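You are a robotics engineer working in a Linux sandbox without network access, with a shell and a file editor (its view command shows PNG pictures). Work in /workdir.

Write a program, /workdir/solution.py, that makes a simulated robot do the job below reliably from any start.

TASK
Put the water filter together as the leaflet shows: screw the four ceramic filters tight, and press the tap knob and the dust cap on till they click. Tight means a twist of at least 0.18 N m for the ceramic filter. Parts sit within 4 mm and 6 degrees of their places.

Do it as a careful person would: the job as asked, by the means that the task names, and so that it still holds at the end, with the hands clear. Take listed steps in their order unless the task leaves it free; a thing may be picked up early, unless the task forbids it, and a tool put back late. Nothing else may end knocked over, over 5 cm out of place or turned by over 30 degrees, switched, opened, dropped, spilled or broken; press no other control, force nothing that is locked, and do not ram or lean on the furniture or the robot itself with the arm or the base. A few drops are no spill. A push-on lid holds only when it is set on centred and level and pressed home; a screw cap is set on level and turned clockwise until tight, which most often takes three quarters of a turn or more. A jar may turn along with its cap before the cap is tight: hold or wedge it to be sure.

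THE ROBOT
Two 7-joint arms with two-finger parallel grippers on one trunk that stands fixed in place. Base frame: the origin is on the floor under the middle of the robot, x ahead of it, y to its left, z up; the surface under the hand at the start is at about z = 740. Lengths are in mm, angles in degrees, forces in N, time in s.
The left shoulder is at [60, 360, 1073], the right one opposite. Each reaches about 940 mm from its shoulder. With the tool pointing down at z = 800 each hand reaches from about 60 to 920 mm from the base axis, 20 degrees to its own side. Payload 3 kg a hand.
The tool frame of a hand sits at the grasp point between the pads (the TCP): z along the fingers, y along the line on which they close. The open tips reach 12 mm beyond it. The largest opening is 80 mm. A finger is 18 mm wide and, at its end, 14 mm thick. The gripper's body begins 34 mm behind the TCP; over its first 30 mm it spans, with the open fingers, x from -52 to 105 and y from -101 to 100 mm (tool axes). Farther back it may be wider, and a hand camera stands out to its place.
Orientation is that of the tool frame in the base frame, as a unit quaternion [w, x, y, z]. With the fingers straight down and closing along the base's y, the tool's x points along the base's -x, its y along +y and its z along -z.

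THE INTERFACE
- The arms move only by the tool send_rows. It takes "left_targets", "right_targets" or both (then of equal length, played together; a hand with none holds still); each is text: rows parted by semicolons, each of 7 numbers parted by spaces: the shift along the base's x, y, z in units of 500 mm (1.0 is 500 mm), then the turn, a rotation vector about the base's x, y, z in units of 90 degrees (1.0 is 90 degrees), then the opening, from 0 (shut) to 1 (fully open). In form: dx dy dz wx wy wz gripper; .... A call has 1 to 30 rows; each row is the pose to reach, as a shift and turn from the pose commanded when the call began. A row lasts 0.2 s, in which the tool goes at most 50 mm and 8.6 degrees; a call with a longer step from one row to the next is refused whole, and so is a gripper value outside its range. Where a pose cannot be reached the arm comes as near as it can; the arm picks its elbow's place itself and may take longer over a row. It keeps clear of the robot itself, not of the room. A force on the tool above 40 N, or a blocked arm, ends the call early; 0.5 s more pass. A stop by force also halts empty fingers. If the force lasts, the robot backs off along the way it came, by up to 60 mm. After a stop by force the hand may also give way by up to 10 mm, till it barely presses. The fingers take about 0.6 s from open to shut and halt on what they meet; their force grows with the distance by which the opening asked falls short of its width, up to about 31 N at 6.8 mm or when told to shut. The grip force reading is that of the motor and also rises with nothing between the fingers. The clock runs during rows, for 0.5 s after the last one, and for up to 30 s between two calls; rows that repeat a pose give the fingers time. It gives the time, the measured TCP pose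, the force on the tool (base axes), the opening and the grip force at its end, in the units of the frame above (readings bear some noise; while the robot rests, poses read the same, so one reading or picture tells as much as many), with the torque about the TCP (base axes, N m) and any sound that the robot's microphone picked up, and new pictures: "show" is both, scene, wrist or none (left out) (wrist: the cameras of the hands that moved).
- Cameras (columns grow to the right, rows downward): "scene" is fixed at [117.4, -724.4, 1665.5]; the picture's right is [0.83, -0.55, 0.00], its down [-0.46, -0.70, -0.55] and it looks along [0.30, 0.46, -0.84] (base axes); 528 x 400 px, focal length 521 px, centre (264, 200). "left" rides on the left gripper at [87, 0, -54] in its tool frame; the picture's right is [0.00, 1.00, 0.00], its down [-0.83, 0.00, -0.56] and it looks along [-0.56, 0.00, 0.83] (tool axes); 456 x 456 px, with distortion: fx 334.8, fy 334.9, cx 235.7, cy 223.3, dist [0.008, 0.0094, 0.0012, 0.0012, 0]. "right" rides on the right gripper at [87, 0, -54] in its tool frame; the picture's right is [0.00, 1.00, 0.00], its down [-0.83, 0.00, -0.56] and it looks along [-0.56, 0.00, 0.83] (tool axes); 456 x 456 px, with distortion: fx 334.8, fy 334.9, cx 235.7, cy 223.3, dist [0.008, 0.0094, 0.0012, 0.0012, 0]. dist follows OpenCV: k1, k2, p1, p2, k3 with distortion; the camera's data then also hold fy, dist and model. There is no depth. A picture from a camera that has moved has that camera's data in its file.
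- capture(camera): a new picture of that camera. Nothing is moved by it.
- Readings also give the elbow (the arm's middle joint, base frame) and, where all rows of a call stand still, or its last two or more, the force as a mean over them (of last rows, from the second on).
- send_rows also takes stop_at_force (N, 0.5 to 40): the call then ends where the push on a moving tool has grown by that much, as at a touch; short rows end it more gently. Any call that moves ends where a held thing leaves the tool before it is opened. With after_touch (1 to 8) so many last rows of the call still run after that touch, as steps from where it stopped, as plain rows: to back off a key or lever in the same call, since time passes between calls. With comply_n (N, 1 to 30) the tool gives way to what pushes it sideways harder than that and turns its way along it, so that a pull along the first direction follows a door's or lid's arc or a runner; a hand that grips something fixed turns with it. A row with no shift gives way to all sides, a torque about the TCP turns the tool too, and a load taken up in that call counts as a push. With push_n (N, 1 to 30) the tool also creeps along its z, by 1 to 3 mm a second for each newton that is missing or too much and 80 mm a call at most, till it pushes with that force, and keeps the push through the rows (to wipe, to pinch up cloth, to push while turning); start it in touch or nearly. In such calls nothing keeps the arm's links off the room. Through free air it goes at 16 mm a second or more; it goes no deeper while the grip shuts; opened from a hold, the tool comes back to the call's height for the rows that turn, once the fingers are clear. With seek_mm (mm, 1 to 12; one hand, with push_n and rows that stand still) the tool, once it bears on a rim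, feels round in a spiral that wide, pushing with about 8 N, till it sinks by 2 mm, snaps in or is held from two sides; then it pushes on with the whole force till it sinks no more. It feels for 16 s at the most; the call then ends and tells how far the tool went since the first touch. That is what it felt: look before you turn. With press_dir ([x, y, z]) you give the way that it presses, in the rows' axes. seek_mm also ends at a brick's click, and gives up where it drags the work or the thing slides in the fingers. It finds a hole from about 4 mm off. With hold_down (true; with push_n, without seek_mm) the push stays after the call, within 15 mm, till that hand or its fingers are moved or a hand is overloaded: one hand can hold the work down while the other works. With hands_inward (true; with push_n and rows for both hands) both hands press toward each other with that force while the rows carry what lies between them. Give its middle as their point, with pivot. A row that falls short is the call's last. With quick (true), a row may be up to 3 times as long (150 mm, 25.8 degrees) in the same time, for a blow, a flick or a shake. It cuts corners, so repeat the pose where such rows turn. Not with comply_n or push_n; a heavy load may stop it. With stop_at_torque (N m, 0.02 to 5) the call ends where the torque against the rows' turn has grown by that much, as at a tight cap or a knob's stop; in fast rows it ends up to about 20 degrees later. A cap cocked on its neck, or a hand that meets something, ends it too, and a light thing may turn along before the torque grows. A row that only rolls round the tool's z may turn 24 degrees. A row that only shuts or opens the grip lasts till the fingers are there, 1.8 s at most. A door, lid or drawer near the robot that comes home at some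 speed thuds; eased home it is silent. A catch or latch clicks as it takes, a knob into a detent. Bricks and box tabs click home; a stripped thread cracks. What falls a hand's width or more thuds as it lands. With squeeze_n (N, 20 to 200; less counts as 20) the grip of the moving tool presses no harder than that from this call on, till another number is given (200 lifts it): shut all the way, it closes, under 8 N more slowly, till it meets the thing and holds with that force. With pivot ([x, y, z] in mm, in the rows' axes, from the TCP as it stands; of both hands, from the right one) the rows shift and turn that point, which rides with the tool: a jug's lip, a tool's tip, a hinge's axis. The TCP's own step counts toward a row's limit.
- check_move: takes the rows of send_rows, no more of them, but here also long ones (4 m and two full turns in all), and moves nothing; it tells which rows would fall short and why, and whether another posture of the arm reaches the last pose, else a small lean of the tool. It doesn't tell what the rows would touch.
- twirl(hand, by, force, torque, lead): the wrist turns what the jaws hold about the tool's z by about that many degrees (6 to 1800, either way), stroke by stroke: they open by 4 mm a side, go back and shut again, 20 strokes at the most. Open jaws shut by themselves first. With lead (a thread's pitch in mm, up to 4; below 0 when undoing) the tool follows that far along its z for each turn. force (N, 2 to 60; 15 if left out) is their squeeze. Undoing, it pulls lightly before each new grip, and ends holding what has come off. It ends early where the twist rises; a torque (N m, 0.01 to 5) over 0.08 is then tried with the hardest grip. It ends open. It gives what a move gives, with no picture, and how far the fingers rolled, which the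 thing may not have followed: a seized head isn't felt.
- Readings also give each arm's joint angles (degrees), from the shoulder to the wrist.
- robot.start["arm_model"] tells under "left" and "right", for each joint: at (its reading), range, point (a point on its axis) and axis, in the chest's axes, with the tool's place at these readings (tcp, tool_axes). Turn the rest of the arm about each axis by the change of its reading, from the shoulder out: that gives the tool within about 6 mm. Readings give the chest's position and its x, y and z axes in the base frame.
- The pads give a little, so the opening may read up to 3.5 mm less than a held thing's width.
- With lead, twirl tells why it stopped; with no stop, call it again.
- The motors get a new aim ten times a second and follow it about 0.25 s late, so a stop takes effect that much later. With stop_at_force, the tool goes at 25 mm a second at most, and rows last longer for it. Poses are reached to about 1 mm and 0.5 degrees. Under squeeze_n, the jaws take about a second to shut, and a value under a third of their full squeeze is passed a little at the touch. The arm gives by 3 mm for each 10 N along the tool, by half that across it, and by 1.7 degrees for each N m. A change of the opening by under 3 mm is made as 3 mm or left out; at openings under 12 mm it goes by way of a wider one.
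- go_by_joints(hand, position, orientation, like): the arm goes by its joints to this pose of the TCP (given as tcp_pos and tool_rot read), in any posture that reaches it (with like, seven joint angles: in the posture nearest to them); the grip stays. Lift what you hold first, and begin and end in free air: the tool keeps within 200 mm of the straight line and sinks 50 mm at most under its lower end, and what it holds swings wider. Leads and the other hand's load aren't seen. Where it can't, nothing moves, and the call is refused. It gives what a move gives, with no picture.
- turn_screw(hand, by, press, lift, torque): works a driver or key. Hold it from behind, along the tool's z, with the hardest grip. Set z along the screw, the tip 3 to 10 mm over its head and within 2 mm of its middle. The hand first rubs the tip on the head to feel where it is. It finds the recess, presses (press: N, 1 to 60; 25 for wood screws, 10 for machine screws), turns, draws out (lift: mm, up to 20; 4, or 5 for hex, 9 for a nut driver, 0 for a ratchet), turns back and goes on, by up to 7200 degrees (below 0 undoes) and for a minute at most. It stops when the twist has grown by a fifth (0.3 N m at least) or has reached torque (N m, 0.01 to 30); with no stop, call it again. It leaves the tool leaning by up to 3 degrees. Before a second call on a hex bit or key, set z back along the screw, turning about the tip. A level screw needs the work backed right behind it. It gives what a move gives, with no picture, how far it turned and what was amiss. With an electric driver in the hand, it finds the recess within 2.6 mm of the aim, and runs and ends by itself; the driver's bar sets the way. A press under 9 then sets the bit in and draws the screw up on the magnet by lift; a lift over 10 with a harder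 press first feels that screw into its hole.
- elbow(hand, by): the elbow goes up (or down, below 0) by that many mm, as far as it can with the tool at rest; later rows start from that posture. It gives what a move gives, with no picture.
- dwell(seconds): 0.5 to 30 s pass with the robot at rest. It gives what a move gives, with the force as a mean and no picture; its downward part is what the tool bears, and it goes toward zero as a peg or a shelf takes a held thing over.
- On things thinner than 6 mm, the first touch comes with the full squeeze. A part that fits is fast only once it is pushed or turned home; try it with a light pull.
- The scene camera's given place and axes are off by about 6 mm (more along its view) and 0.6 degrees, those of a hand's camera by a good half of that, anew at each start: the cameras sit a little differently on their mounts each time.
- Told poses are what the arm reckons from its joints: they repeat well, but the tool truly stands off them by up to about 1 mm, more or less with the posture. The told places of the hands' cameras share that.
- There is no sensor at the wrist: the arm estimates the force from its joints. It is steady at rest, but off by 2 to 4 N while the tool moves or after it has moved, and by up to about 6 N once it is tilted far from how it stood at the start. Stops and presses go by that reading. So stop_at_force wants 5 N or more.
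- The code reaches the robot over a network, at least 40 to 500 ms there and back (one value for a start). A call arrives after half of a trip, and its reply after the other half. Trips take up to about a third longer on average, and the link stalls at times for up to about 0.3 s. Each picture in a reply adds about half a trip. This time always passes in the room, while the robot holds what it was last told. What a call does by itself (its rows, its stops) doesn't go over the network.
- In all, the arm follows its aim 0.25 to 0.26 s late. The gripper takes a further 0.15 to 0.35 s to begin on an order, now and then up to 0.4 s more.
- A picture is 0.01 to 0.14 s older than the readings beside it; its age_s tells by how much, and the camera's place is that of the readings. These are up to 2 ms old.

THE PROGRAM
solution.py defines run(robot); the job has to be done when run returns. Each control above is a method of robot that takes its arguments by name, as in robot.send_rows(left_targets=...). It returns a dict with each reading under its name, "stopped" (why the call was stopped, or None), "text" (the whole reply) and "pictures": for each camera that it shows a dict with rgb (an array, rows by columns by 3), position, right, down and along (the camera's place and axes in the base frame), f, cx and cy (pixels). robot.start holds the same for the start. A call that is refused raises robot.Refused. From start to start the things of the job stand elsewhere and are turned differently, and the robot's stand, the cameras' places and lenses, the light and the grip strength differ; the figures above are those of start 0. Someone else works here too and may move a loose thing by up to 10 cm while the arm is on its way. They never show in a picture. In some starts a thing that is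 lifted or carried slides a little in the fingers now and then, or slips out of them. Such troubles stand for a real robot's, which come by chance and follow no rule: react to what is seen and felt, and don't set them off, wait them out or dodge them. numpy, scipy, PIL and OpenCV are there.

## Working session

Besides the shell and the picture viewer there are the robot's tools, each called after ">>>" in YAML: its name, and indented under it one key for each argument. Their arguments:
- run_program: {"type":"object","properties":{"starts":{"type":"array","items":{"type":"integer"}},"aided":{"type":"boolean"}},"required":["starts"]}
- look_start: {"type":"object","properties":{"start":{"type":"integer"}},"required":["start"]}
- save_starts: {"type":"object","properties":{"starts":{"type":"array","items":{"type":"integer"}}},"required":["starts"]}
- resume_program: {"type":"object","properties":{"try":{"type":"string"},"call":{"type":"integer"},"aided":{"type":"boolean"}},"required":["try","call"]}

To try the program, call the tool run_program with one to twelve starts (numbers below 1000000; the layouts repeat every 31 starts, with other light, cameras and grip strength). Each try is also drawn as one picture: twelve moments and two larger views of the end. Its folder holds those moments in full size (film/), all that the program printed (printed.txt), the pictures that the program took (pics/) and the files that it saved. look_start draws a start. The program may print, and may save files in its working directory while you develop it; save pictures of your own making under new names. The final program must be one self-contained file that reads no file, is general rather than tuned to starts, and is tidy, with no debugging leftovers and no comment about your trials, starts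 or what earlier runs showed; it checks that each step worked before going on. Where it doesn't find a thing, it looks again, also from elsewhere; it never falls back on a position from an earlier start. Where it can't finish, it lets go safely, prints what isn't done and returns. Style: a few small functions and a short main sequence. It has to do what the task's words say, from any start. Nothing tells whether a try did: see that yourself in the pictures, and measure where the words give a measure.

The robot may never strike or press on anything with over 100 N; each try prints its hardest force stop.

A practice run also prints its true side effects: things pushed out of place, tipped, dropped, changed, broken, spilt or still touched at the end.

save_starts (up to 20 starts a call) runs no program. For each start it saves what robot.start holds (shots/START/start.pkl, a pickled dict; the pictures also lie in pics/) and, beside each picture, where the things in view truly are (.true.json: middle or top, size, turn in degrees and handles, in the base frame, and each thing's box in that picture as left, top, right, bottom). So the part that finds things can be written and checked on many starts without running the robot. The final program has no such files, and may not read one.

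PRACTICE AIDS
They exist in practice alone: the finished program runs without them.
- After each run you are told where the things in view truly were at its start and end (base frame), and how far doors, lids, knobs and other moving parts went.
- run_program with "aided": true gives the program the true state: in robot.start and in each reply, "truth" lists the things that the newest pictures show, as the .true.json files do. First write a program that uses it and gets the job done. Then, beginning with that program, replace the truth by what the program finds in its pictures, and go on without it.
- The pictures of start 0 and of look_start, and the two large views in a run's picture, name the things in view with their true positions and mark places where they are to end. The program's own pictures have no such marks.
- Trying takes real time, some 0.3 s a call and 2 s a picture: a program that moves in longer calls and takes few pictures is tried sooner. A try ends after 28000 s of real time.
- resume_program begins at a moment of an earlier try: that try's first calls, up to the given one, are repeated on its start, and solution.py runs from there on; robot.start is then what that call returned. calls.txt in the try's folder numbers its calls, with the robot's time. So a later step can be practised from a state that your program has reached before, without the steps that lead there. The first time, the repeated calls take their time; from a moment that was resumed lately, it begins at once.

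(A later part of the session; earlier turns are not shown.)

```bash
cd /workdir && cat src/g_survey.py src/h_moves.py tmp/dev_head2.py tmp/dev_main.py mk.sh; cat tmp/resume.txt
```

```text
# ---------------------------------------------------------------- finding things

ASIDE = (0, 25, -25, 45, -45, 10, -10, 35)  # each new attempt at a step looks from another direction


def look_round(arm, aims):
    """The views that the arm gets of the aims, each (point, distance, azimuth, elevation)."""
    arm.other.park()
    views = []
    for aim in aims:
        try:
            views.append(arm.look_at(*aim))
        except Trouble as trouble:
            print("One view is left out:", trouble)
    return views


def sweep(arms):
    """Views of the whole mat and its surroundings."""
    middle, aside, views = arms[0].scene.mat.T[:3, 3], ASIDE[arms[0].scene.mishaps], []
    for arm in arms:
        views += look_round(arm, [(middle + (x, y * arm.sign, 0), 400, azimuth * arm.sign + aside, elevation) for x, y, azimuth, elevation in
                                  ((0, 460, 0, 80), (110, 400, 10, 55), (-20, 270, 0, 85), (110, 220, -15, 55), (0, 50, 0, 80))])
    return views


def calibrate(arm, tank):
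    """Finds the tilt of the arm's camera from views all round the tank. Gives these views."""
    aside = ASIDE[arm.scene.mishaps] - 35 * arm.sign
    views = look_round(arm, [(tank.middle + 20 * Z, 250, azimuth + aside, elevation)
                             for azimuth, elevation in ((-80, 66), (0, 50), (80, 66), (0, 85))])
    if len(views) < 3:
        raise Trouble(f"the {arm.side} hand cannot look round the tank")
    for windows, tilting in (((12, 8, 5), False), ((8, 5, 4, 3, 2, 2, 1.5), True)):
        fit(tank, tank.T, [5, 5, 0.3, 0.1, 0.1, 5], views, (), windows, calibrate=tilting)
    log("calibration", arm.side, agreement(tank, views), (arm.camera.pads - PADS).round(2), arm.camera.tilt.round(2))
    if agreement(tank, views) < 0.4:
        raise Trouble(f"the {arm.side} camera could not be calibrated on the tank")
    return views


def survey(arms):
    """Finds the mat, the leaflet, the tank and the loose parts."""
    scene, aside = arms[0].scene, ASIDE[arms[0].scene.mishaps]
    views = [view for arm in arms for view in look_round(arm, [([540, 260 * arm.sign, MAT], 540, aside, 75)])]
    scene.mat = find_mat(views)
    views += sweep(arms[::-1])
    for arm in arms:
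        arm.camera.find_pads([view for view in views if view.camera is arm.camera])
    scene.fixtures = find_leaflet(views, scene.mat)
    scene.find_tank(views)
    views += [view for arm in arms for view in calibrate(arm, scene.stack[0])]
    scene.mat = find_mat(views)
    scene.fixtures = find_leaflet(views, scene.mat) or scene.fixtures
    scene.update(views)

# ---------------------------------------------------------------- planning a pick and a put

# The height on a part's axis at which the fingers take it, and its width there.
FROM_TOP = {"black": (73, 18), "beige": (73, 18), "plate": (31, 13.8), "washer": (13, 29.8), "filter": (75, 25.6),
            "clear": (86, 3.1), "lid": (24.8, 54), "cup": (27, 54), "plug": (36.5, 33), "cap": (14.5, 54)}
FROM_SIDE = {"knob": (28, 25.6), "filter": (38, 37.4), "black": (38, 39.8), "beige": (38, 39.8), "plug": (22, 33)}
Plan = collections.namedtuple("Plan", "cost arm part way grip width opening look q")
Put = collections.namedtuple("Put", "cost target hover q final")

# A seat lies at an offset from an earlier part. A part hovers over it so high, and is clear of it down to the entry height.
Seat = collections.namedtuple("Seat", "kind base offset hover entry")
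SEATS = [Seat("knob", "tank", (*TAP, 64), 45, 26),
         *[Seat(kind, "tank", (*SOCKETS[kind], 50), 110, 26) for kind in ("beige", "black")],
         Seat("plate", "tank", (0, 0, 133), 45, 14),
         *[Seat("washer", "plate", (*stud, 11), 55, 27) for stud in STUDS],
         *[Seat("filter", "plate", (*stud, 19), 90, 20) for stud in STUDS],
         Seat("clear", "plate", (0, 0, 11), 110, 18),
         Seat("lid", "clear", (0, 0, 91), 45, 14),
         Seat("cup", "lid", (0, 0, 13), 45, 20),
         Seat("plug", "cup", (0, 0, 4), 50, 29),
         Seat("cap", "cup", (0, 0, 27), 45, 20)]


def backed(T, distance):
    return T @ pose([0, 0, -distance])


def spun(T, step):
    """T turned about its own z in steps of so many degrees."""
    return np.array([T @ pose(rotation=turn(Z, yaw)) for yaw in range(0, 360, step)])


def grips(part):
    """Ways to hold the part, each as (the tool's pose in the part's frame, the width between the fingers, a cost)."""
    if part.kind in FROM_TOP and part.axis[2] > 0.6:
        height, width = FROM_TOP[part.kind]
        sides, slants = (-73.3, 73.3) if part.kind == "clear" else (0,), (0,) if part.kind == "filter" else (0, -12, 12, -24, 24, -36, 36)
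        return [(backed(pose([0, y, height - 9], turn(Y, slant) @ DOWN), 9 + back), width, back + abs(slant) / 8)
                for y in sides for slant in slants for back in (0, 2)]
    if part.kind in FROM_SIDE and part.axis[2] > -0.6:
        height, width = FROM_SIDE[part.kind]
        return [(backed(pose([0, 0, height], turn(Y, slant) @ DOWN), back), width, back / 4)
                for slant in (-72, -64, -56, -48, -40, -32, 32, 40, 48, 56, 64, 72, 90) for back in (0, 4, 7)]
    return []


def hand_costs(scene, goals, opening, part=None, way=(0, 15, 40, 70)):
    """How crowded the open hand is at these tool poses and on its way there along its fingers."""
    balls = np.concatenate([placed(backed(goals, distance), hand_spheres(opening)) for distance in way], axis=1)
    finger = np.tile(np.arange(balls.shape[1] // len(way)) < 2 * len(FINGER), len(way))
    sure = gaps(balls, scene.ground + scene.stack + [part] * bool(part))
    unsure = gaps(balls, [thing for thing in scene.loose + scene.fixtures if thing is not part] + [TRUNK])
    return (crowding(sure[:, finger].min(1), -1, 2.5) / 2 + crowding(unsure[:, finger].min(1), 0.5, 10)
            + crowding(np.minimum(sure, unsure)[:, ~finger].min(1), 3, 20))


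def pick_plans(arm, part):
    """For each way to hold the part, the best plan for this arm to take it; the cheapest first."""
    plans, best = [], {}
    rolls = range(0, 360, 15) if part.axis[2] > 0.6 else (0, 180, -12, 12, 168, 192, -24, 24, 156, 204)
    turns = np.array([pose(rotation=turn(Z, heading(part.T[2, :2]) + roll)) for roll in rolls])
    for way, (grip, width, cost) in enumerate(grips(part)):
        goals, openings = part.T @ turns @ grip, np.minimum(width + np.array([22, 14, 8]), 80)
        costs = np.array([hand_costs(arm.scene, goals, opening, part) + extra for opening, extra in zip(openings, (0, 0.5, 2.5))])
        costs += cost + 12 * goals[:, 2, 1] ** 2
        plans += [Plan(total + extra, arm, part, way, tool, width, opening, look, None) for look, extra in ((90, 0), (45, 3))
                  for total, tool, opening in zip(costs.min(0), turns @ grip, openings[costs.argmin(0)]) if np.isfinite(total)]
    if plans:
        costs, postures = arm.rate(np.array([part.T @ plan.grip for plan in plans]), np.array([backed(part.T @ plan.grip, plan.look) for plan in plans]),
                                   np.array([plan.cost for plan in plans]))
        for i in np.argsort(costs)[:np.isfinite(costs).sum()]:
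            best.setdefault(plans[i].way, plans[i]._replace(cost=costs[i], q=postures[i]))
    return list(best.values())


def base_of(scene, seat):
    return next(part for part in scene.stack if part.kind == seat.base)


def place_of(scene, seat):
    return base_of(scene, seat).T @ pose(seat.offset)


def free_spots(arm, part):
    """Points on the mat with room for the part around them, each with a cost."""
    scene, places, spots = arm.scene, np.insert(grid(20).reshape(-1, 2), 2, MAT, axis=1), []
    room = gaps(np.insert(places + 5 * Z, 3, part.shape.radius, axis=1), scene.things(part))
    inside = (scene.mat.half[:2] - np.abs(carry(inverse(scene.mat.T), places)[:, :2])).min(1) > part.shape.radius + 25
    costs = np.where(inside, crowding(room, 15, 90) + np.linalg.norm(places[:, :2] - (520, 230 * arm.sign), axis=1) / 150, np.inf)
    while len(spots) < 5 and np.isfinite(costs.min()):
        spots.append((places[costs.argmin()], costs.min()))
        costs[np.linalg.norm(places - spots[-1][0], axis=1) < 70] = np.inf
    return spots


def destinations(arm, part, grip, seat):
    """Groups of poses that a part held like this could be given: the seat, standing on the mat, or lying on it.
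    Each group is (poses, their costs, the height to hover at, whether this is the seat)."""
    if seat and (part.kind != "filter" or angle(grip[:3, 2], -Z) < 8):
        yield spun(place_of(arm.scene, seat), 90 if part.kind == "plate" else 15), 0, seat.hover, True
    spots, lying = free_spots(arm, part), turn(Y, 90) @ turn(Z, -heading(grip[:3, 2]))
    for rotation, detour, possible in ((np.eye(3), 8 * (part.axis[2] > 0.6), part.kind != "knob"), (lying, 14, part.kind in FROM_SIDE)):
        if possible and spots:
            poses = [resting(part.kind, turn(Z, yaw) @ rotation, place) for place, _ in spots for yaw in range(0, 360, 30)]
            yield np.array(poses), np.repeat([cost + detour for _, cost in spots], 12), 50, False


def put_plan(arm, part, grip, width, seat, limit=np.inf):
    """The best place for a part that is held like this, if there is one that costs less than the limit."""
    best = Put(limit, None, None, None, False)
    for targets, costs, hover, final in destinations(arm, part, grip, seat):
        if np.min(costs) + 1 < best.cost:
            goals, scene = targets @ grip, arm.scene
            costs = costs + np.maximum(hand_costs(scene, pose(1.5 * Z) @ goals, width + 9),
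                                       hand_costs(scene, pose(hover / 2 * Z) @ goals, width, way=(0,)))
            costs, postures = arm.rate(goals, pose(hover * Z) @ goals, np.where(costs < best.cost, costs, np.inf))
            if costs.min() < best.cost:
                best = Put(costs.min(), targets[costs.argmin()], hover, postures[costs.argmin()], final)
    return best if best.hover else None


def choose(arms, parts, seat):
    """The plan to pick one of the parts that brings it nearer to the seat at the least cost."""
    least, best = np.inf, None
    for part, arm in sorted(itertools.product(parts, arms), key=lambda pair: -pair[1].sign * pair[0].middle[1] - 2000 * (pair[0].axis[2] > 0.6)):
        for plan in pick_plans(arm, part):
            if plan.cost + 2 < least and (put := put_plan(arm, part, plan.grip, plan.width, seat, least - plan.cost)):
                least, best = plan.cost + put.cost, plan
        if least < 8 and not arm.scene.mishaps:
            break
    if not best:
        raise Trouble(f"no {seat.kind} can be reached" if parts else f"no {seat.kind} was found")
    log("plan", best.part.kind, best.part.middle.round(), least, best.cost, best.arm.side, angle(best.grip[:3, 2], -Z), best.q.round())
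    return best


import pickle,time,os,hashlib,glob
LOG=open('log.txt','w');T00=time.process_time()
def log(*a):
    print('%4d'%(time.process_time()-T00),*[round(float(x),2) if isinstance(x,(float,np.floating)) else x for x in a],file=LOG,flush=True)
np.set_printoptions(suppress=True,linewidth=170)
SHOTS=[];TRUTH=[];CALLS=[0];ARMS=[]
def snapshot(robot):
    s=ARMS[0].scene
    return dict(mat=(s.mat.T,s.mat.half),leaf=[(b.T,b.half) for b in s.fixtures],stack=[(p.kind,p.T) for p in s.stack],loose=[(p.kind,p.T) for p in s.loose],
        arms={a.side:dict(pads=a.camera.pads,tilt=a.camera.tilt,gains=a.camera.gains,asked=a.asked,held=a.held and (a.held.kind,a.held.T),grasp=a.grasp) for a in ARMS},
        start={k:v for k,v in robot.start.items() if k in('arm_model','chest position','chest axes')},calls=CALLS[0])
def restore(d,arms):
    s=arms[0].scene;s.mat=Block(*d['mat']);s.fixtures=[Block(*b) for b in d['leaf']];s.stack=[Part(*p) for p in d['stack']];s.loose=[Part(*p) for p in d['loose']]
    for a in arms:
        e=d['arms'][a.side];a.camera.pads,a.camera.tilt,a.camera.gains,a.asked,a.grasp=e['pads'],e['tilt'],e['gains'],e['asked'],e['grasp'];a.held=e['held'] and Part(*e['held'])
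def checkpoint(robot,name):
    pickle.dump(snapshot(robot),open('state_%d.pkl'%CALLS[0],'wb'));log('==',name,'call',CALLS[0])
def hook(robot):
    capture,oldview=robot.capture,Arm.view;got=[0]
    class Proxy:
        def __getattr__(s,k): return getattr(robot,k)
        def capture(s,**a): got[0]=capture(**a);return got[0]
    def view(self):
        self.robot=Proxy();v=oldview(self);c=got[0];p=c['pictures'][self.side];CALLS[0]+=1
        if 'truth' in c: TRUTH[:]=c['truth']
        pickle.dump(dict(side=self.side,pic=p,tool=self.tool,q=self.q,opening=self.opening,gains=self.camera.gains,pads=self.camera.pads,tilt=self.camera.tilt,truth=c.get('truth'),snap=snapshot(robot),
             held=self.held and (self.held.kind,self.tool@self.grasp),parts=[(t.kind,t.T) for t in (self.scene.stack+self.scene.loose if self.scene else [])]),open('v%03d.pkl'%len(SHOTS),'wb'))
        SHOTS.append(0);LOG.write('v%d'%(len(SHOTS)-1))
        return v
    Arm.view=view
    oldcheck=check_grasp
    def check(arm,view):
        oldcheck(arm,view)
        t=[t for t in TRUTH if np.linalg.norm(t['centre']-arm.held.middle)<15]
        if t: log('     truth-est',(t[0]['centre']-arm.held.middle).round(1),'tilt',t[0]['tilt'],round(angle(arm.held.axis,Z)))
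    globals()['check_grasp']=check
    old=Arm.call
    def call(self,control,**a):
        try: r=old(self,control,**a)
        except Trouble as e:
            log('  REFUSED',control,self.q.round().tolist(),'->',np.round(a.get('like',0)).tolist(),np.round(a.get('position',0)).tolist(),e);raise
        CALLS[0]+=1
        snd=[l for l in r['text'].split('\n') if l.startswith('heard')]
        if r['stopped'] or snd or control not in('send_rows','go_by_joints'): log('  call',CALLS[0],control,{k:v for k,v in a.items() if 'targets' not in k and k not in('position','like','orientation')},'|',(r['stopped'] or '')[:95],snd,r[self.side+'_contact_force'],self.tool[:3,3].round(1))
        self.last=r
        return r
    Arm.call=call

# dev wrappers
_survey,_mount,_run=survey,mount,run
def survey(arms):
    robot=arms[0].robot;scene=arms[0].scene;ARMS[:]=arms
    key='/workdir/tmp/cache3_'+hashlib.md5(np.round(robot.start['pictures']['right']['position']+robot.start['pictures']['left']['position'],1).tobytes()).hexdigest()[:8]+'.pkl'
    if RESUME: restore(RESUME[0],arms);SEATS[:]=SEATS[len(scene.stack)-1:]
    elif USE_CACHE and os.path.exists(key): restore(pickle.load(open(key,'rb')),arms)
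    else:
        _survey(arms);pickle.dump(snapshot(robot),open(key,'wb'))
    log([(p.kind,*p.middle.round().astype(int).tolist()) for p in scene.stack+scene.loose])
    log('leaflet',[carry(b.T,box_corners((-b.half[0],b.half[0]),(-140,),(100,))).round().tolist() for b in scene.fixtures])
def mount(arms,seat):
    checkpoint(arms[0].robot,seat[:3]);_mount(arms,seat)
    if TRUTH and seat.kind in('filter','clear','lid','cup','plug','cap'):
        two_views([a for a in arms if not a.parked][0])
        log('truth',[(t['name'][-9:],*np.round(t['centre']).astype(int).tolist(),int(t['yaw']),t['tilt']) for t in TRUTH if (t['centre'][2]>810 and 'washer' not in t['name'])])
RESUME=[];USE_CACHE=True
def run(robot):
    if robot.start['time_s']>0:
        d=pickle.load(open(open('/workdir/tmp/resume.txt').read().strip(),'rb'));d=d.get('snap',d);CALLS[0]=d['calls'];RESUME.append(d)
        robot.start={**robot.start,**d['start'],'pictures':pickle.load(open('/workdir/shots/0/start.pkl','rb'))['pictures']}
    hook(robot);_run(robot);log('end',CALLS[0])
#!/bin/sh
cd /workdir && cat src/[a-z]_*.py tmp/dev_head2.py tmp/dev_main.py "$@" > solution.py
/workdir/runs/012_start34/v020.pkl
```

```bash
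cd /workdir && ls runs/017_start32/state_* && echo /workdir/runs/017_start32/state_372.pkl > tmp/resume.txt && ./mk.sh && python3 -c "import ast;ast.parse(open('solution.py').read())"
```

```text
runs/017_start32/state_160.pkl
runs/017_start32/state_194.pkl
runs/017_start32/state_217.pkl
runs/017_start32/state_241.pkl
runs/017_start32/state_271.pkl
runs/017_start32/state_297.pkl
runs/017_start32/state_321.pkl
runs/017_start32/state_347.pkl
runs/017_start32/state_372.pkl
runs/017_start32/state_516.pkl
runs/017_start32/state_52.pkl
runs/017_start32/state_543.pkl
runs/017_start32/state_581.pkl
runs/017_start32/state_631.pkl
runs/017_start32/state_683.pkl
runs/017_start32/state_736.pkl
runs/017_start32/state_788.pkl
```

>>> resume_program:
  try: "017_start32"
  call: 372
  aided: true

```text
start 32: the program ran to its end; ended at 1643 s after 371 calls; force stops 1, the hardest at 40 N; side effects: wf filter on the floor; picture: runs/018_start32/film.png
truly, at the start (base frame, mm): steel filter tank middle [522.0, 70.0, 819.0], turned -90.0 degrees; black cartridge middle [331.0, -198.0, 789.0], turned -69.0 degrees; beige cartridge middle [309.0, 2.0, 789.0], turned -162.0 degrees; blue filter plate middle [649.0, 257.0, 769.0], turned 177.0 degrees; red rubber washer middle [331.0, -112.0, 753.0], turned -102.0 degrees; red rubber washer middle [437.0, -469.0, 744.0], turned -19.0 degrees; red rubber washer middle [518.0, -386.0, 753.0], turned -112.0 degrees; red rubber washer middle [339.0, -353.0, 753.0], turned 66.0 degrees; clear upper tank middle [605.0, 466.0, 798.0], turned -52.0 degrees; blue filter lid middle [392.0, 360.0, 762.0], turned -90.0 degrees; white filler cup middle [378.0, 143.0, 762.0], turned 147.0 degrees; yellow felt plug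 middle [386.0, 509.0, 766.0], turned 158.0 degrees; red tap knob middle [387.0, -206.0, 762.0], turned -13.0 degrees; ceramic filter middle [562.0, -42.0, 767.0], turned 11.0 degrees; ceramic filter middle [404.0, -52.0, 768.0], turned 174.0 degrees; ceramic filter middle [471.0, -94.0, 768.0], turned 176.0 degrees
truly, at the end (base frame, mm): steel filter tank middle [595.0, 175.0, 819.0], turned 177.0 degrees; blue filter plate middle [646.0, -282.0, 804.0], turned 16.0 degrees; red rubber washer middle [663.0, -223.0, 752.0], turned -120.0 degrees; red rubber washer middle [577.0, -284.0, 753.0], turned -35.0 degrees; clear upper tank middle [606.0, 466.0, 798.0], turned -52.0 degrees; blue filter lid middle [393.0, 360.0, 762.0], turned -90.0 degrees; yellow felt plug middle [387.0, 509.0, 766.0], turned 158.0 degrees; ceramic filter middle [520.0, -9.0, 789.0], turned 121.0 degrees; ceramic filter middle [356.0, -49.0, 768.0], turned 156.0 degrees; ceramic filter middle [607.0, -241.0, 786.0], turned 106.0 degrees; black dust cap middle [614.0, -383.0, 759.0], turned 19.0 degrees
Trouble: the filter is not where it was
Trouble: the filter is not where it was
Trouble: the filter is not in the hand as it should be
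Trouble: the right arm was stopped: stopped (right hand): the force on the tool passed its limit at 40 N (the readings are from after the stop); the commanded pose is now the measured one
Trouble: the plate is not where it was
Trouble: the plate is not where it was
Trouble: the plate is not where it was
Trouble: the plate is not where it was
Not done: too much trouble with one step; not mounted:
```

```bash
cd /workdir && cut -c1-260 runs/018_start32/log.txt | head -150
```

```text
   0 [('tank', 542, 70, 818), ('knob', 444, 71, 829), ('beige', 542, 38, 838), ('black', 542, 102, 838), ('plate', 542, 70, 902), ('washer', 572, 100, 896), ('washer', 512, 100, 896), ('washer', 512, 40, 896), ('washer', 572, 40, 896), ('lid', 393, 359, 762), 
   0 leaflet [[[683.0, 15.0, 741.0], [690.0, -445.0, 741.0]]]
   0 == ('filter', 'plate', (30, 30, 19)) call 372
   2 plan filter [ 347. -273.  768.] 6.7 5.07 right 64.0 [  16.   -0.  -13.  156.   28.   48. -130.]
v0   4 look filter 0.71 0.71 [ 0.5 -0.2 -1.2 -0.  -0.   0. ]
v1   4 look filter 0.67 0.6 [-0.2  0.3 -0.2  0.   0.  -0. ]
   4 gripped 36.0 37.4 [-0.2  0.  -0.4]
v2   5 grasp filter 0.6 [0.1 0.  0.3 0.  0.1 0. ] opening 36.0
   5 put 1.85 False [ 520. -230.  749.] [ -2.  29.  -2. 124.  60.  77.  25.]
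v3   7 grasp filter 0.43 [-0.2 -0.   0.1 -0.  -0.1 -0. ] opening 36.0
   7 down [-0.9 -0.4 -1.1 -0.3  0.1  0.1]
   7 plan filter [ 520. -230.  789.] 1.87 0.95 right 0.0 [ 13.   3.   3. 141.  -0.  36.   1.]
v4   8 look filter 0.66 0.66 [-0.8 -0.9 -0.5  0.  -0.   0. ]
v5   9 look filter 0.67 0.65 [ 0.2  0.1 -1.   0.  -0.  -0. ]
   9 gripped 25.1 25.6 [ 0.1  0.  -0.9]
v6   9 grasp filter 0.51 [ 0.3  0.5  1.  -0.2  0.1 -0. ] opening 25.1
   9 put 0.79 True [572. 100. 900.] [39. 26.  3. 84. -2. 70. -2.]
v7  11 grasp filter 0.63 [ 0.3 -0.5  5.   0.2  0.1 -0. ] opening 25.1
  11 base plate 0.59 [-0.8  0.7 -0.3 -0.  -0.  -0.2]
v8  11 grasp filter 0.77 [ 0.8  0.1 -0.1 -0.1  0.5  0. ] opening 25.1
  11 base plate 0.61 [-0.1  0.   0.3 -0.   0.  -0.1]
  11   call 411 send_rows {'stop_at_force': 10} | stopped in row 11 (right hand): the force on the tool changed by as much as was asked; the comm [] [-1.8, -2.3, -0.7] [572.1 100.9 985.9]
  11 down [ 0.   0.2  5.6 -0.1  0.1 -0.1] -0.7
  11 stroke 219.9 [573.7 101.1 979.5] 25.4 [48. 30. -7. 91.  3. 59. 78.]
  11 stroke 434.5 [574.7  99.8 963.3] 35.6 [47. 30. -6. 93.  2. 56. 77.]
  11   call 431 send_rows {'push_n': 28, 'stop_at_torque': 0.26} | stopped in row 3 (right hand): the torque grew by the amount asked; the commanded pose is now t [] [-0.7, -0.9, 1.1] [569.1 102.3 949.1]
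  11 stroke 451.6 [569.1 102.3 949.1] 0.0 [  17.   34.   30.   93.  -18.   56. -121.]
  11 stroke 476.7 [568.7 106.8 940. ] 0.0 [ 21.  34.  25.  95. -15.  52. -96.]
  11   call 435 send_rows {'push_n': 28, 'stop_at_torque': 0.26} | stopped in row 9 (right hand): the torque grew by the amount asked; the commanded pose is now t [] [-0.7, 0.0, 0.8] [569.4 111.7 938.9]
  11 stroke 546.8 [569.4 111.7 938.9] 0.0 [ 33.  32.  11.  95.  -9.  50. -25.]
  11   call 437 send_rows {'push_n': 28, 'stop_at_torque': 0.35} | stopped in row 11 (right hand): the torque grew by the amount asked; the commanded pose is now  [] [0.5, -3.8, -0.4] [569.4 119.2 935.9]
  11 stroke 560.3 [569.4 119.2 935.9] 0.0 [ 36.  31.   9.  97.  -9.  46. -12.]
  11   call 439 send_rows {'push_n': 28, 'stop_at_torque': 0.35} | stopped in row 18 (right hand): the torque grew by the amount asked; the commanded pose is now  [] [0.7, -2.2, -0.2] [571.3 129.1 935.9]
  11 stroke 585.8 [571.3 129.1 935.9] 0.0 [42. 32.  3. 96. -9. 44. 14.]
  11 stroke 614.2 [571.9 138.8 935.3] 0.0 [49. 34. -4. 93. -9. 47. 42.]
  11   call 443 send_rows {'push_n': 28, 'stop_at_torque': 0.26} | stopped in row 2 (right hand): the torque grew by the amount asked; the commanded pose is now t [] [-5.3, -3.8, 2.1] [572.4 138.6 935.9]
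  11 stroke 618.3 [572.4 138.6 935.9] 0.0 [50. 34. -5. 92. -9. 47. 46.]
  11 stroke 644.7 [578.9 145.4 934.6] 0.0 [ 55.  38. -11.  85.  -7.  55.  72.]
  11   call 452 send_rows {'push_n': 28, 'stop_at_torque': 0.26} | stopped in row 6 (right hand): the torque grew by the amount asked; the commanded pose is now t [] [-0.6, -0.9, 1.9] [563.   98.  918.6]
  11 stroke 679.3 [563.   98.  918.6] 0.0 [  17.   37.   28.   93.   -7.   56. -115.]
  11   call 454 send_rows {'push_n': 28, 'stop_at_torque': 0.35} | stopped in row 4 (right hand): the torque grew by the amount asked; the commanded pose is now t [] [-0.4, -1.0, 3.0] [564.2 101.9 913.1]
  11 stroke 681.8 [564.2 101.9 913.1] 0.0 [  17.   37.   28.   94.   -7.   53. -112.]
v9v10  12 truth [('lter tank', 595, 175, 819, 177, 0), ('cartridge', 627, 157, 839, 140, 0), ('cartridge', 562, 161, 839, 132, 0), ('ter plate', 602, 143, 979, 99, 3), (' tap knob', 599, 256, 831, 128, 0)]
  12 == ('filter', 'plate', (-30, 30, 19)) call 462
  19 plan filter [563. -43. 768.] 5.08 3.37 right 64.0 [  12.   25.   13.  122.   38.   34. -110.]
v11  20 look filter 0.19 0.19 [-1.3 -0.7 -0.1 -0.  -0.   0.8]
  20 TROUBLE the filter is not where it was
v12v13v14  30 == ('filter', 'plate', (-30, 30, 19)) call 480
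  38 plan filter [404. -52. 768.] 14.04 8.89 right 72.0 [  34.   14.   16.  135.  -34.   46. -185.]
  38   call 481 send_rows {} |  ['heard: thud, thud'] [-1.1, 0.5, -3.2] [ 564.5 -155.6  978.4]
  39   call 482 go_by_joints {'hand': 'right'} |  ['heard: thud, thud, thud, thud'] [0.6, -0.9, -0.1] [ 565.5 -155.1 1020. ]
v15  39 look filter 0.01 0.01 [-0.4  0.3 -0.   0.1 -0.  -0.7]
  39 TROUBLE the filter is not where it was
v16v17v18  54 == ('filter', 'plate', (-30, 30, 19)) call 505
  61 plan filter [561. -42. 768.] 5.88 3.71 right 64.0 [  25.   25.    1.  122.   46.   36. -115.]
v19  63 look filter 0.66 0.66 [ 1.6 -1.5 -1.5 -0.  -0.  -0.3]
v20  64 look filter 0.58 0.54 [-0.2 -0.  -0.   0.   0.   0.4]
  64 gripped 36.3 37.4 [ 0.3  0.  -0.6]
v21  64 grasp filter 0.25 [-1.2  0.2  0.8 -0.1 -0.2 -0.3] opening 36.3
  64 TROUBLE the filter is not in the hand as it should be
  66   call 522 go_by_joints {'hand': 'right'} | stopped (right hand): the force on the tool passed its limit at 40 N (the readings are from aft [] [-1.6, 0.9, 3.3] [ 525.6 -229.7  864.3]
  66 TROUBLE the right arm was stopped: stopped (right hand): the force on the tool passed its limit at 40 N (the readings are from after the stop); the commanded pose is now the measured one
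v22  67 grasp filter 0.36 [-0.8 -0.   0.6 -0.  -0.1 -0. ] opening 36.3
  67      truth-est [ 0.5 -0.1  0.4] tilt 0 0
  67   call 528 send_rows {'stop_at_force': 8} | stopped in row 3 (right hand): the force on the tool changed by as much as was asked; the comma [] [-6.2, 0.4, 6.1] [ 459.5 -190.4  830.3]
  67 down [-0.2 -0.5 42.9  0.1 -0.2  0.1]
v23v24v25v26v27v28v29v30v31v32v33v34v35  89 base plate 0.01 [-0.5  0.8 -0.1  0.   0.   0.1]
 119 == ('filter', 'plate', (-30, 30, 19)) call 561
 123 plan filter [ 460. -190.  789.] 1.76 1.24 left 0.0 [52. 33.  2. 96. -1. 52. -6.]
v36 124 look filter 0.74 0.74 [ 0.6 -0.3 -0.1  0.  -0.   0. ]
v37 124 look filter 0.76 0.75 [ 0.2 -0.1 -0.2  0.  -0.   0. ]
 124 gripped 25.1 25.6 [ 0.2 -0.  -0.3]
v38 124 grasp filter 0.74 [ 0.8 -0.2  0.7  0.1  0.4 -0. ] opening 25.1
 124      truth-est [0.2 0.3 0.1] tilt 0 0
 125 put 0.48 True [627. 184. 901.] [ 13.   8.   4. 109.  -1.  62. -19.]
v39 126 grasp filter 0.78 [ 0.1 -0.  -0.   0.   0.1 -0. ] opening 25.1
 126      truth-est [-1.   0.2 -0.5] tilt 0 0
 126 base plate 0.01 [ 0.1 -0.7  0.   0.   0.   0.1]
 126 TROUBLE the plate is not where it was
v40 128 grasp filter 0.79 [ 0.1  0.1 -0.1 -0.   0.   0. ] opening 25.1
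 128      truth-est [-1.5  0.1 -0.2] tilt 0 0
 128   call 580 send_rows {'stop_at_force': 8} | stopped in row 13 (left hand): the force on the tool changed by as much as was asked; the comma [] [-1.3, 0.2, 0.6] [539.9 309.3 823.1]
 128 down [-0.1 -0.3 -1.2 -0.  -0.   0.1]
v41v42v43 132 base plate 0.01 [ 0.2 -0.7 -4.4 -0.  -0.  -0.2]
v44v45v46v47v48v49v50v51v52v53 182 == ('filter', 'plate', (-30, 30, 19)) call 613
 185 plan filter [540. 309. 789.] 1.88 1.09 left 0.0 [ -3.   4.   9. 140.  -1.  36. -63.]
v54 186 look filter 0.73 0.73 [ 0.2  0.2 -0.1 -0.   0.  -0. ]
v55 187 look filter 0.75 0.74 [-0.1  0.1 -0.  -0.   0.  -0. ]
 187 gripped 25.1 25.6 [ 0.5  0.  -0.1]
v56 187 grasp filter 0.73 [-0.  -0.4  0.6  0.2 -0.  -0. ] opening 25.1
 187      truth-est [-0.4  0.5 -0.1] tilt 0 0
 187 put 0.51 True [626. 185. 901.] [ 22.   8.  -5. 109.   0.  63. -10.]
v57 188 grasp filter 0.8 [-0.  -0.1  0.1  0.1 -0.   0. ] opening 25.1
 188      truth-est [-0.9  0.5  0. ] tilt 0 0
 189 base plate 0.01 [-1.  -0.5 -0.2 -0.   0.  -0.7]
 189 TROUBLE the plate is not where it was
v58 191 grasp filter 0.55 [ 0.  0.  0. -0.  0.  0.] opening 25.1
 191      truth-est [-0.8  0.4  0.3] tilt 0 0
 191 down [ 1.3  0.5 -0.2  0.   0.   0.3]
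v59v60v61 195 base plate 0.01 [-0.3  0.2 -4.7 -0.  -0.  -1.2]
v62v63v64v65v66v67v68v69v70v71 240 == ('filter', 'plate', (-30, 30, 19)) call 667
 244 plan filter [480. -68. 789.] 1.74 1.16 left 0.0 [ 37.  20.   9. 116.  -5.  44.  58.]
v72 244 look filter 0.7 0.7 [ 0.6 -1.1 -0.1  0.   0.  -0. ]
v73 245 look filter 0.7 0.69 [ 0.   0.1 -0.2 -0.   0.   0. ]
 245 gripped 25.4 25.6 [-0.2  0.  -0.3]
v74 245 grasp filter 0.58 [ 0.3 -0.   0.5 -0.   0.2  0. ] opening 25.4
 245      truth-est [-0.3  0.7  0.1] tilt 0 0
 245 put 0.55 True [626. 185. 901.] [ 23.   8.  -6. 109.   1.  63.  24.]
v75 246 grasp filter 0.69 [ 0.1 -0.1 -0.1  0.1  0.1 -0. ] opening 25.1
 246      truth-est [ 0.3  1.5 -0.5] tilt 0 0
 247 base plate 0.06 [-0.9 -0.6 -0.3 -0.  -0.  -0. ]
 247 TROUBLE the plate is not where it was
v76 249 grasp filter 0.71 [ 0.   0.1  0.  -0.   0.1  0. ] opening 25.1
 249      truth-est [-1.1  0.  -0.7] tilt 1 0
 249   call 687 send_rows {'stop_at_force': 8} | stopped in row 14 (left hand): the force on the tool changed by as much as was asked; the comma [] [-1.6, 1.9, 1.9] [480.2 -70.1 824.9]
 249 down [ 0.  -0.5  0.8 -0.2  0.1  0. ]
v77v78v79 252 base plate 0.01 [-0.1 -0.5 -3.6 -0.  -0.   0.1]
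v80v81v82v83v84v85v86v87v88v89 296 == ('filter', 'plate', (-30, 30, 19)) call 720
 300 plan filter [479. -70. 789.] 1.54 0.97 left 0.0 [ 25.  22.  21. 116. -11.  44.  13.]
v90 301 look filter 0.77 0.77 [ 0.9 -0.4 -0.1 -0.   0.   0. ]
v91 301 look filter 0.74 0.69 [ 0.  -0.1 -0.2 -0.   0.   0. ]
 301 gripped 25.1 25.6 [ 0.3 -0.  -0.2]
v92 301 grasp filter 0.67 [ 0.6  0.5  1.  -0.3  0.3  0. ] opening 25.1
 301      truth-est [-0.9  0.9  0.9] tilt 1 0
 301 put 0.73 True [626. 185. 901.] [ 21.   8.  -4. 109.   1.  63. -27.]
v93 302 grasp filter 0.76 [ 0.2  0.1 -0.2 -0.1  0.1 -0. ] opening 25.1
 302      truth-est [-0.8  0.3  0.4] tilt 0 0
 303 base plate 0.01 [-0.1  0.6 -0.1 -0.  -0.  -0.2]
 303 TROUBLE the plate is not where it was
v94 304 grasp filter 0.69 [-0.1 -0.   0.  -0.1 -0.1  0. ] opening 25.1
 304      truth-est [-0.4  0.4  0.2] tilt 0 0
 304   call 739 send_rows {'stop_at_force': 8} | stopped in row 13 (left hand): the force on the tool changed by as much as was asked; the comma [] [0.0, 2.1, 1.7] [520.1 -10.6 824.8]
 304 down [ 0.1 -0.2  0.1 -0.1 -0.2 -0.3]
 305 end 743
```

View /workdir/runs/018_start32/film.png

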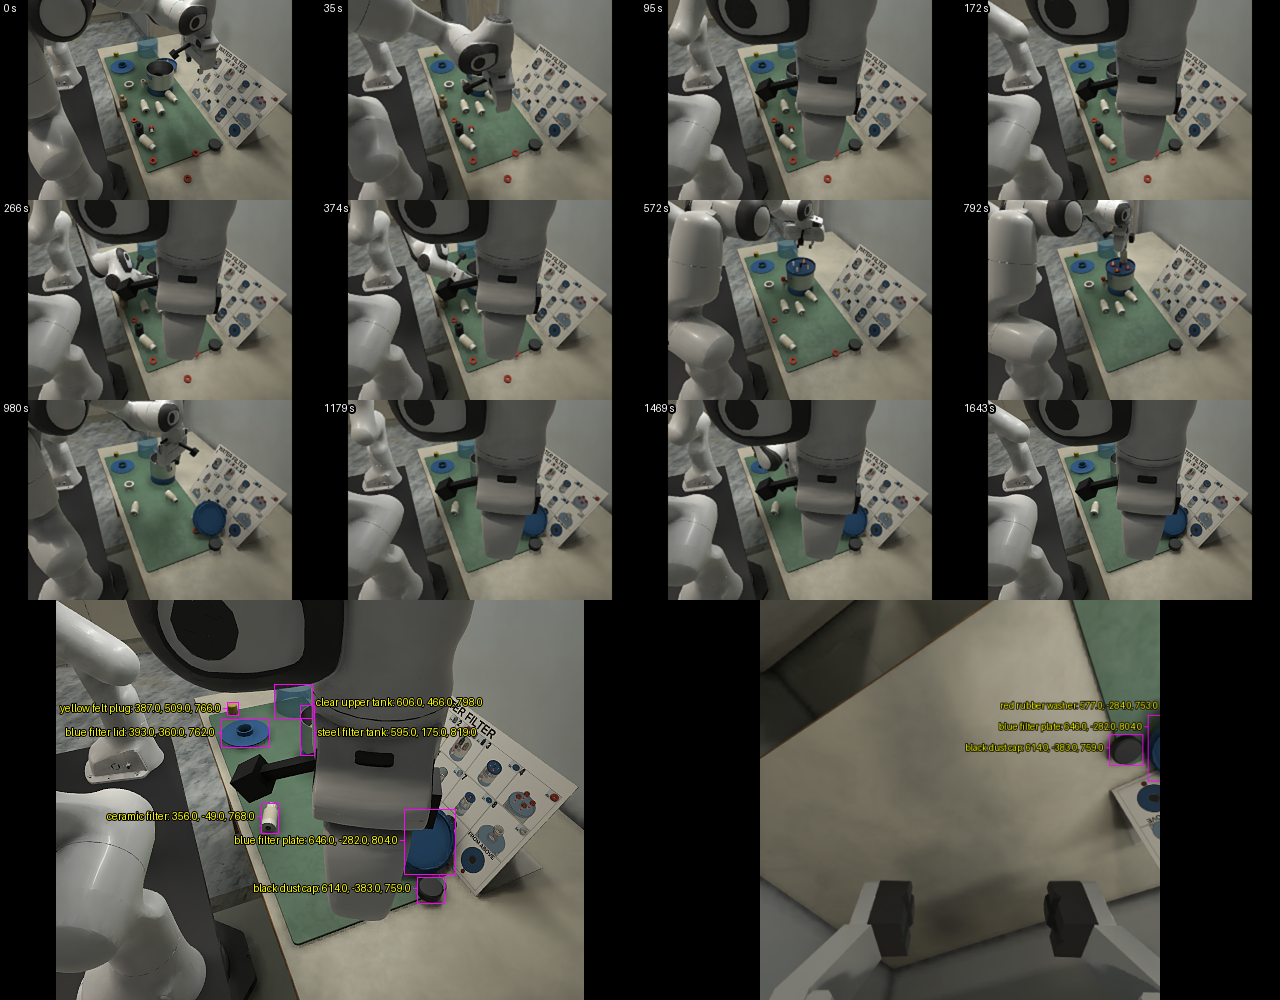

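```bash
cd /workdir && ls runs/018_start32 | head -20; grep -n "" runs/018_start32/calls.txt | sed -n '405,435p' | cut -c1-260
```

```text
calls.txt
film
film.png
log.txt
pics
printed.txt
solution.py
state_372.pkl
state_462.pkl
state_480.pkl
state_505.pkl
state_561.pkl
state_613.pkl
state_667.pkl
state_720.pkl
v000.pkl
v001.pkl
v002.pkl
v003.pkl
v004.pkl
405:405 767.3 s go_by_joints
406:406 767.6 s capture
407:407 771.4 s send_rows
408:408 771.7 s capture
409:409 773.3 s send_rows
410:410 774.3 s send_rows
411:411 777.5 s send_rows
412:412 779.0 s send_rows
413:413 780.0 s send_rows
414:414 782.4 s send_rows
415:415 784.1 s send_rows
416:416 785.9 s send_rows
417:417 791.9 s send_rows
418:418 792.9 s send_rows
419:419 794.9 s send_rows
420:420 795.9 s send_rows
421:421 799.0 s send_rows
422:422 800.6 s send_rows
423:423 802.4 s send_rows
424:424 808.4 s send_rows
425:425 809.4 s send_rows
426:426 811.6 s send_rows
427:427 812.6 s send_rows
428:428 815.6 s send_rows
429:429 817.4 s send_rows
430:430 819.2 s send_rows
431:431 820.7 s send_rows
432:432 822.5 s send_rows
433:433 829.5 s send_rows
434:434 831.2 s send_rows
435:435 834.8 s send_rows
```

```bash
cd /workdir && cat tmp/exp2.py | head -80; cat tmp/sv.py
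```

```text
def tr(arm,tag=''):
    arm.view();g=lambda n:[t for t in TRUTH if n in t['name'] and t['centre'][2]>800][0]
    p,f,k=g('plate'),g('ceramic'),g('steel');r=arm.last;i=lambda v:np.round(v).astype(int).tolist()
    log(tag,'rel',i((f['yaw']-p['yaw']+180)%360-180),'wind',i((heading(arm.tool[:,0])-f['yaw']+180)%360-180),'f',i(f['centre']),'p',i(p['centre']),i(p['yaw']),'k',i(k['centre'][:2]),i(k['yaw']),'z',round(arm.tool[2,3],1),'j7',i(arm.q[6]),r['right_torque'][2],i(r['right_contact_force']),r['right_opening'])
def spin(arm,by,step,**k):
    n=int(abs(by)/step);return arm.rows(np.outer(np.arange(1,n+1)/n,[0,0,0,0,0,-by]),**k)
def run(robot):
    arms,scene=setup(robot);arm=arms[0]
    r=arm.grip(0);tr(arm)
    spin(arm,-120,20);tr(arm,'undone')
    spin(arm,200,20,push_n=12,stop_at_torque=0.25);tr(arm,'fast')
    arm.grip(35);tr(arm,'open');spin(arm,-100,20);arm.grip(0);tr(arm,'regrip')
    arm.rows(np.zeros((8,6)),push_n=28);tr(arm,'push')
    spin(arm,45,1.5,push_n=28,stop_at_torque=0.4);tr(arm,'slow')
    arm.grip(35);tr(arm,'open');arm.grip(0);arm.rows(np.zeros((8,6)),push_n=28);tr(arm,'regrip')
    for i in range(7): spin(arm,-3,1,push_n=28);tr(arm,'undo')
    for i in range(12): spin(arm,6,1.5,push_n=30);tr(arm,'on')
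from vlib import *
showviews(sys.argv[1],[int(x) for x in sys.argv[2].split(',')],int(sys.argv[3]) if len(sys.argv)>3 else 380,int(sys.argv[4]) if len(sys.argv)>4 else 4,len(sys.argv)<6)
```

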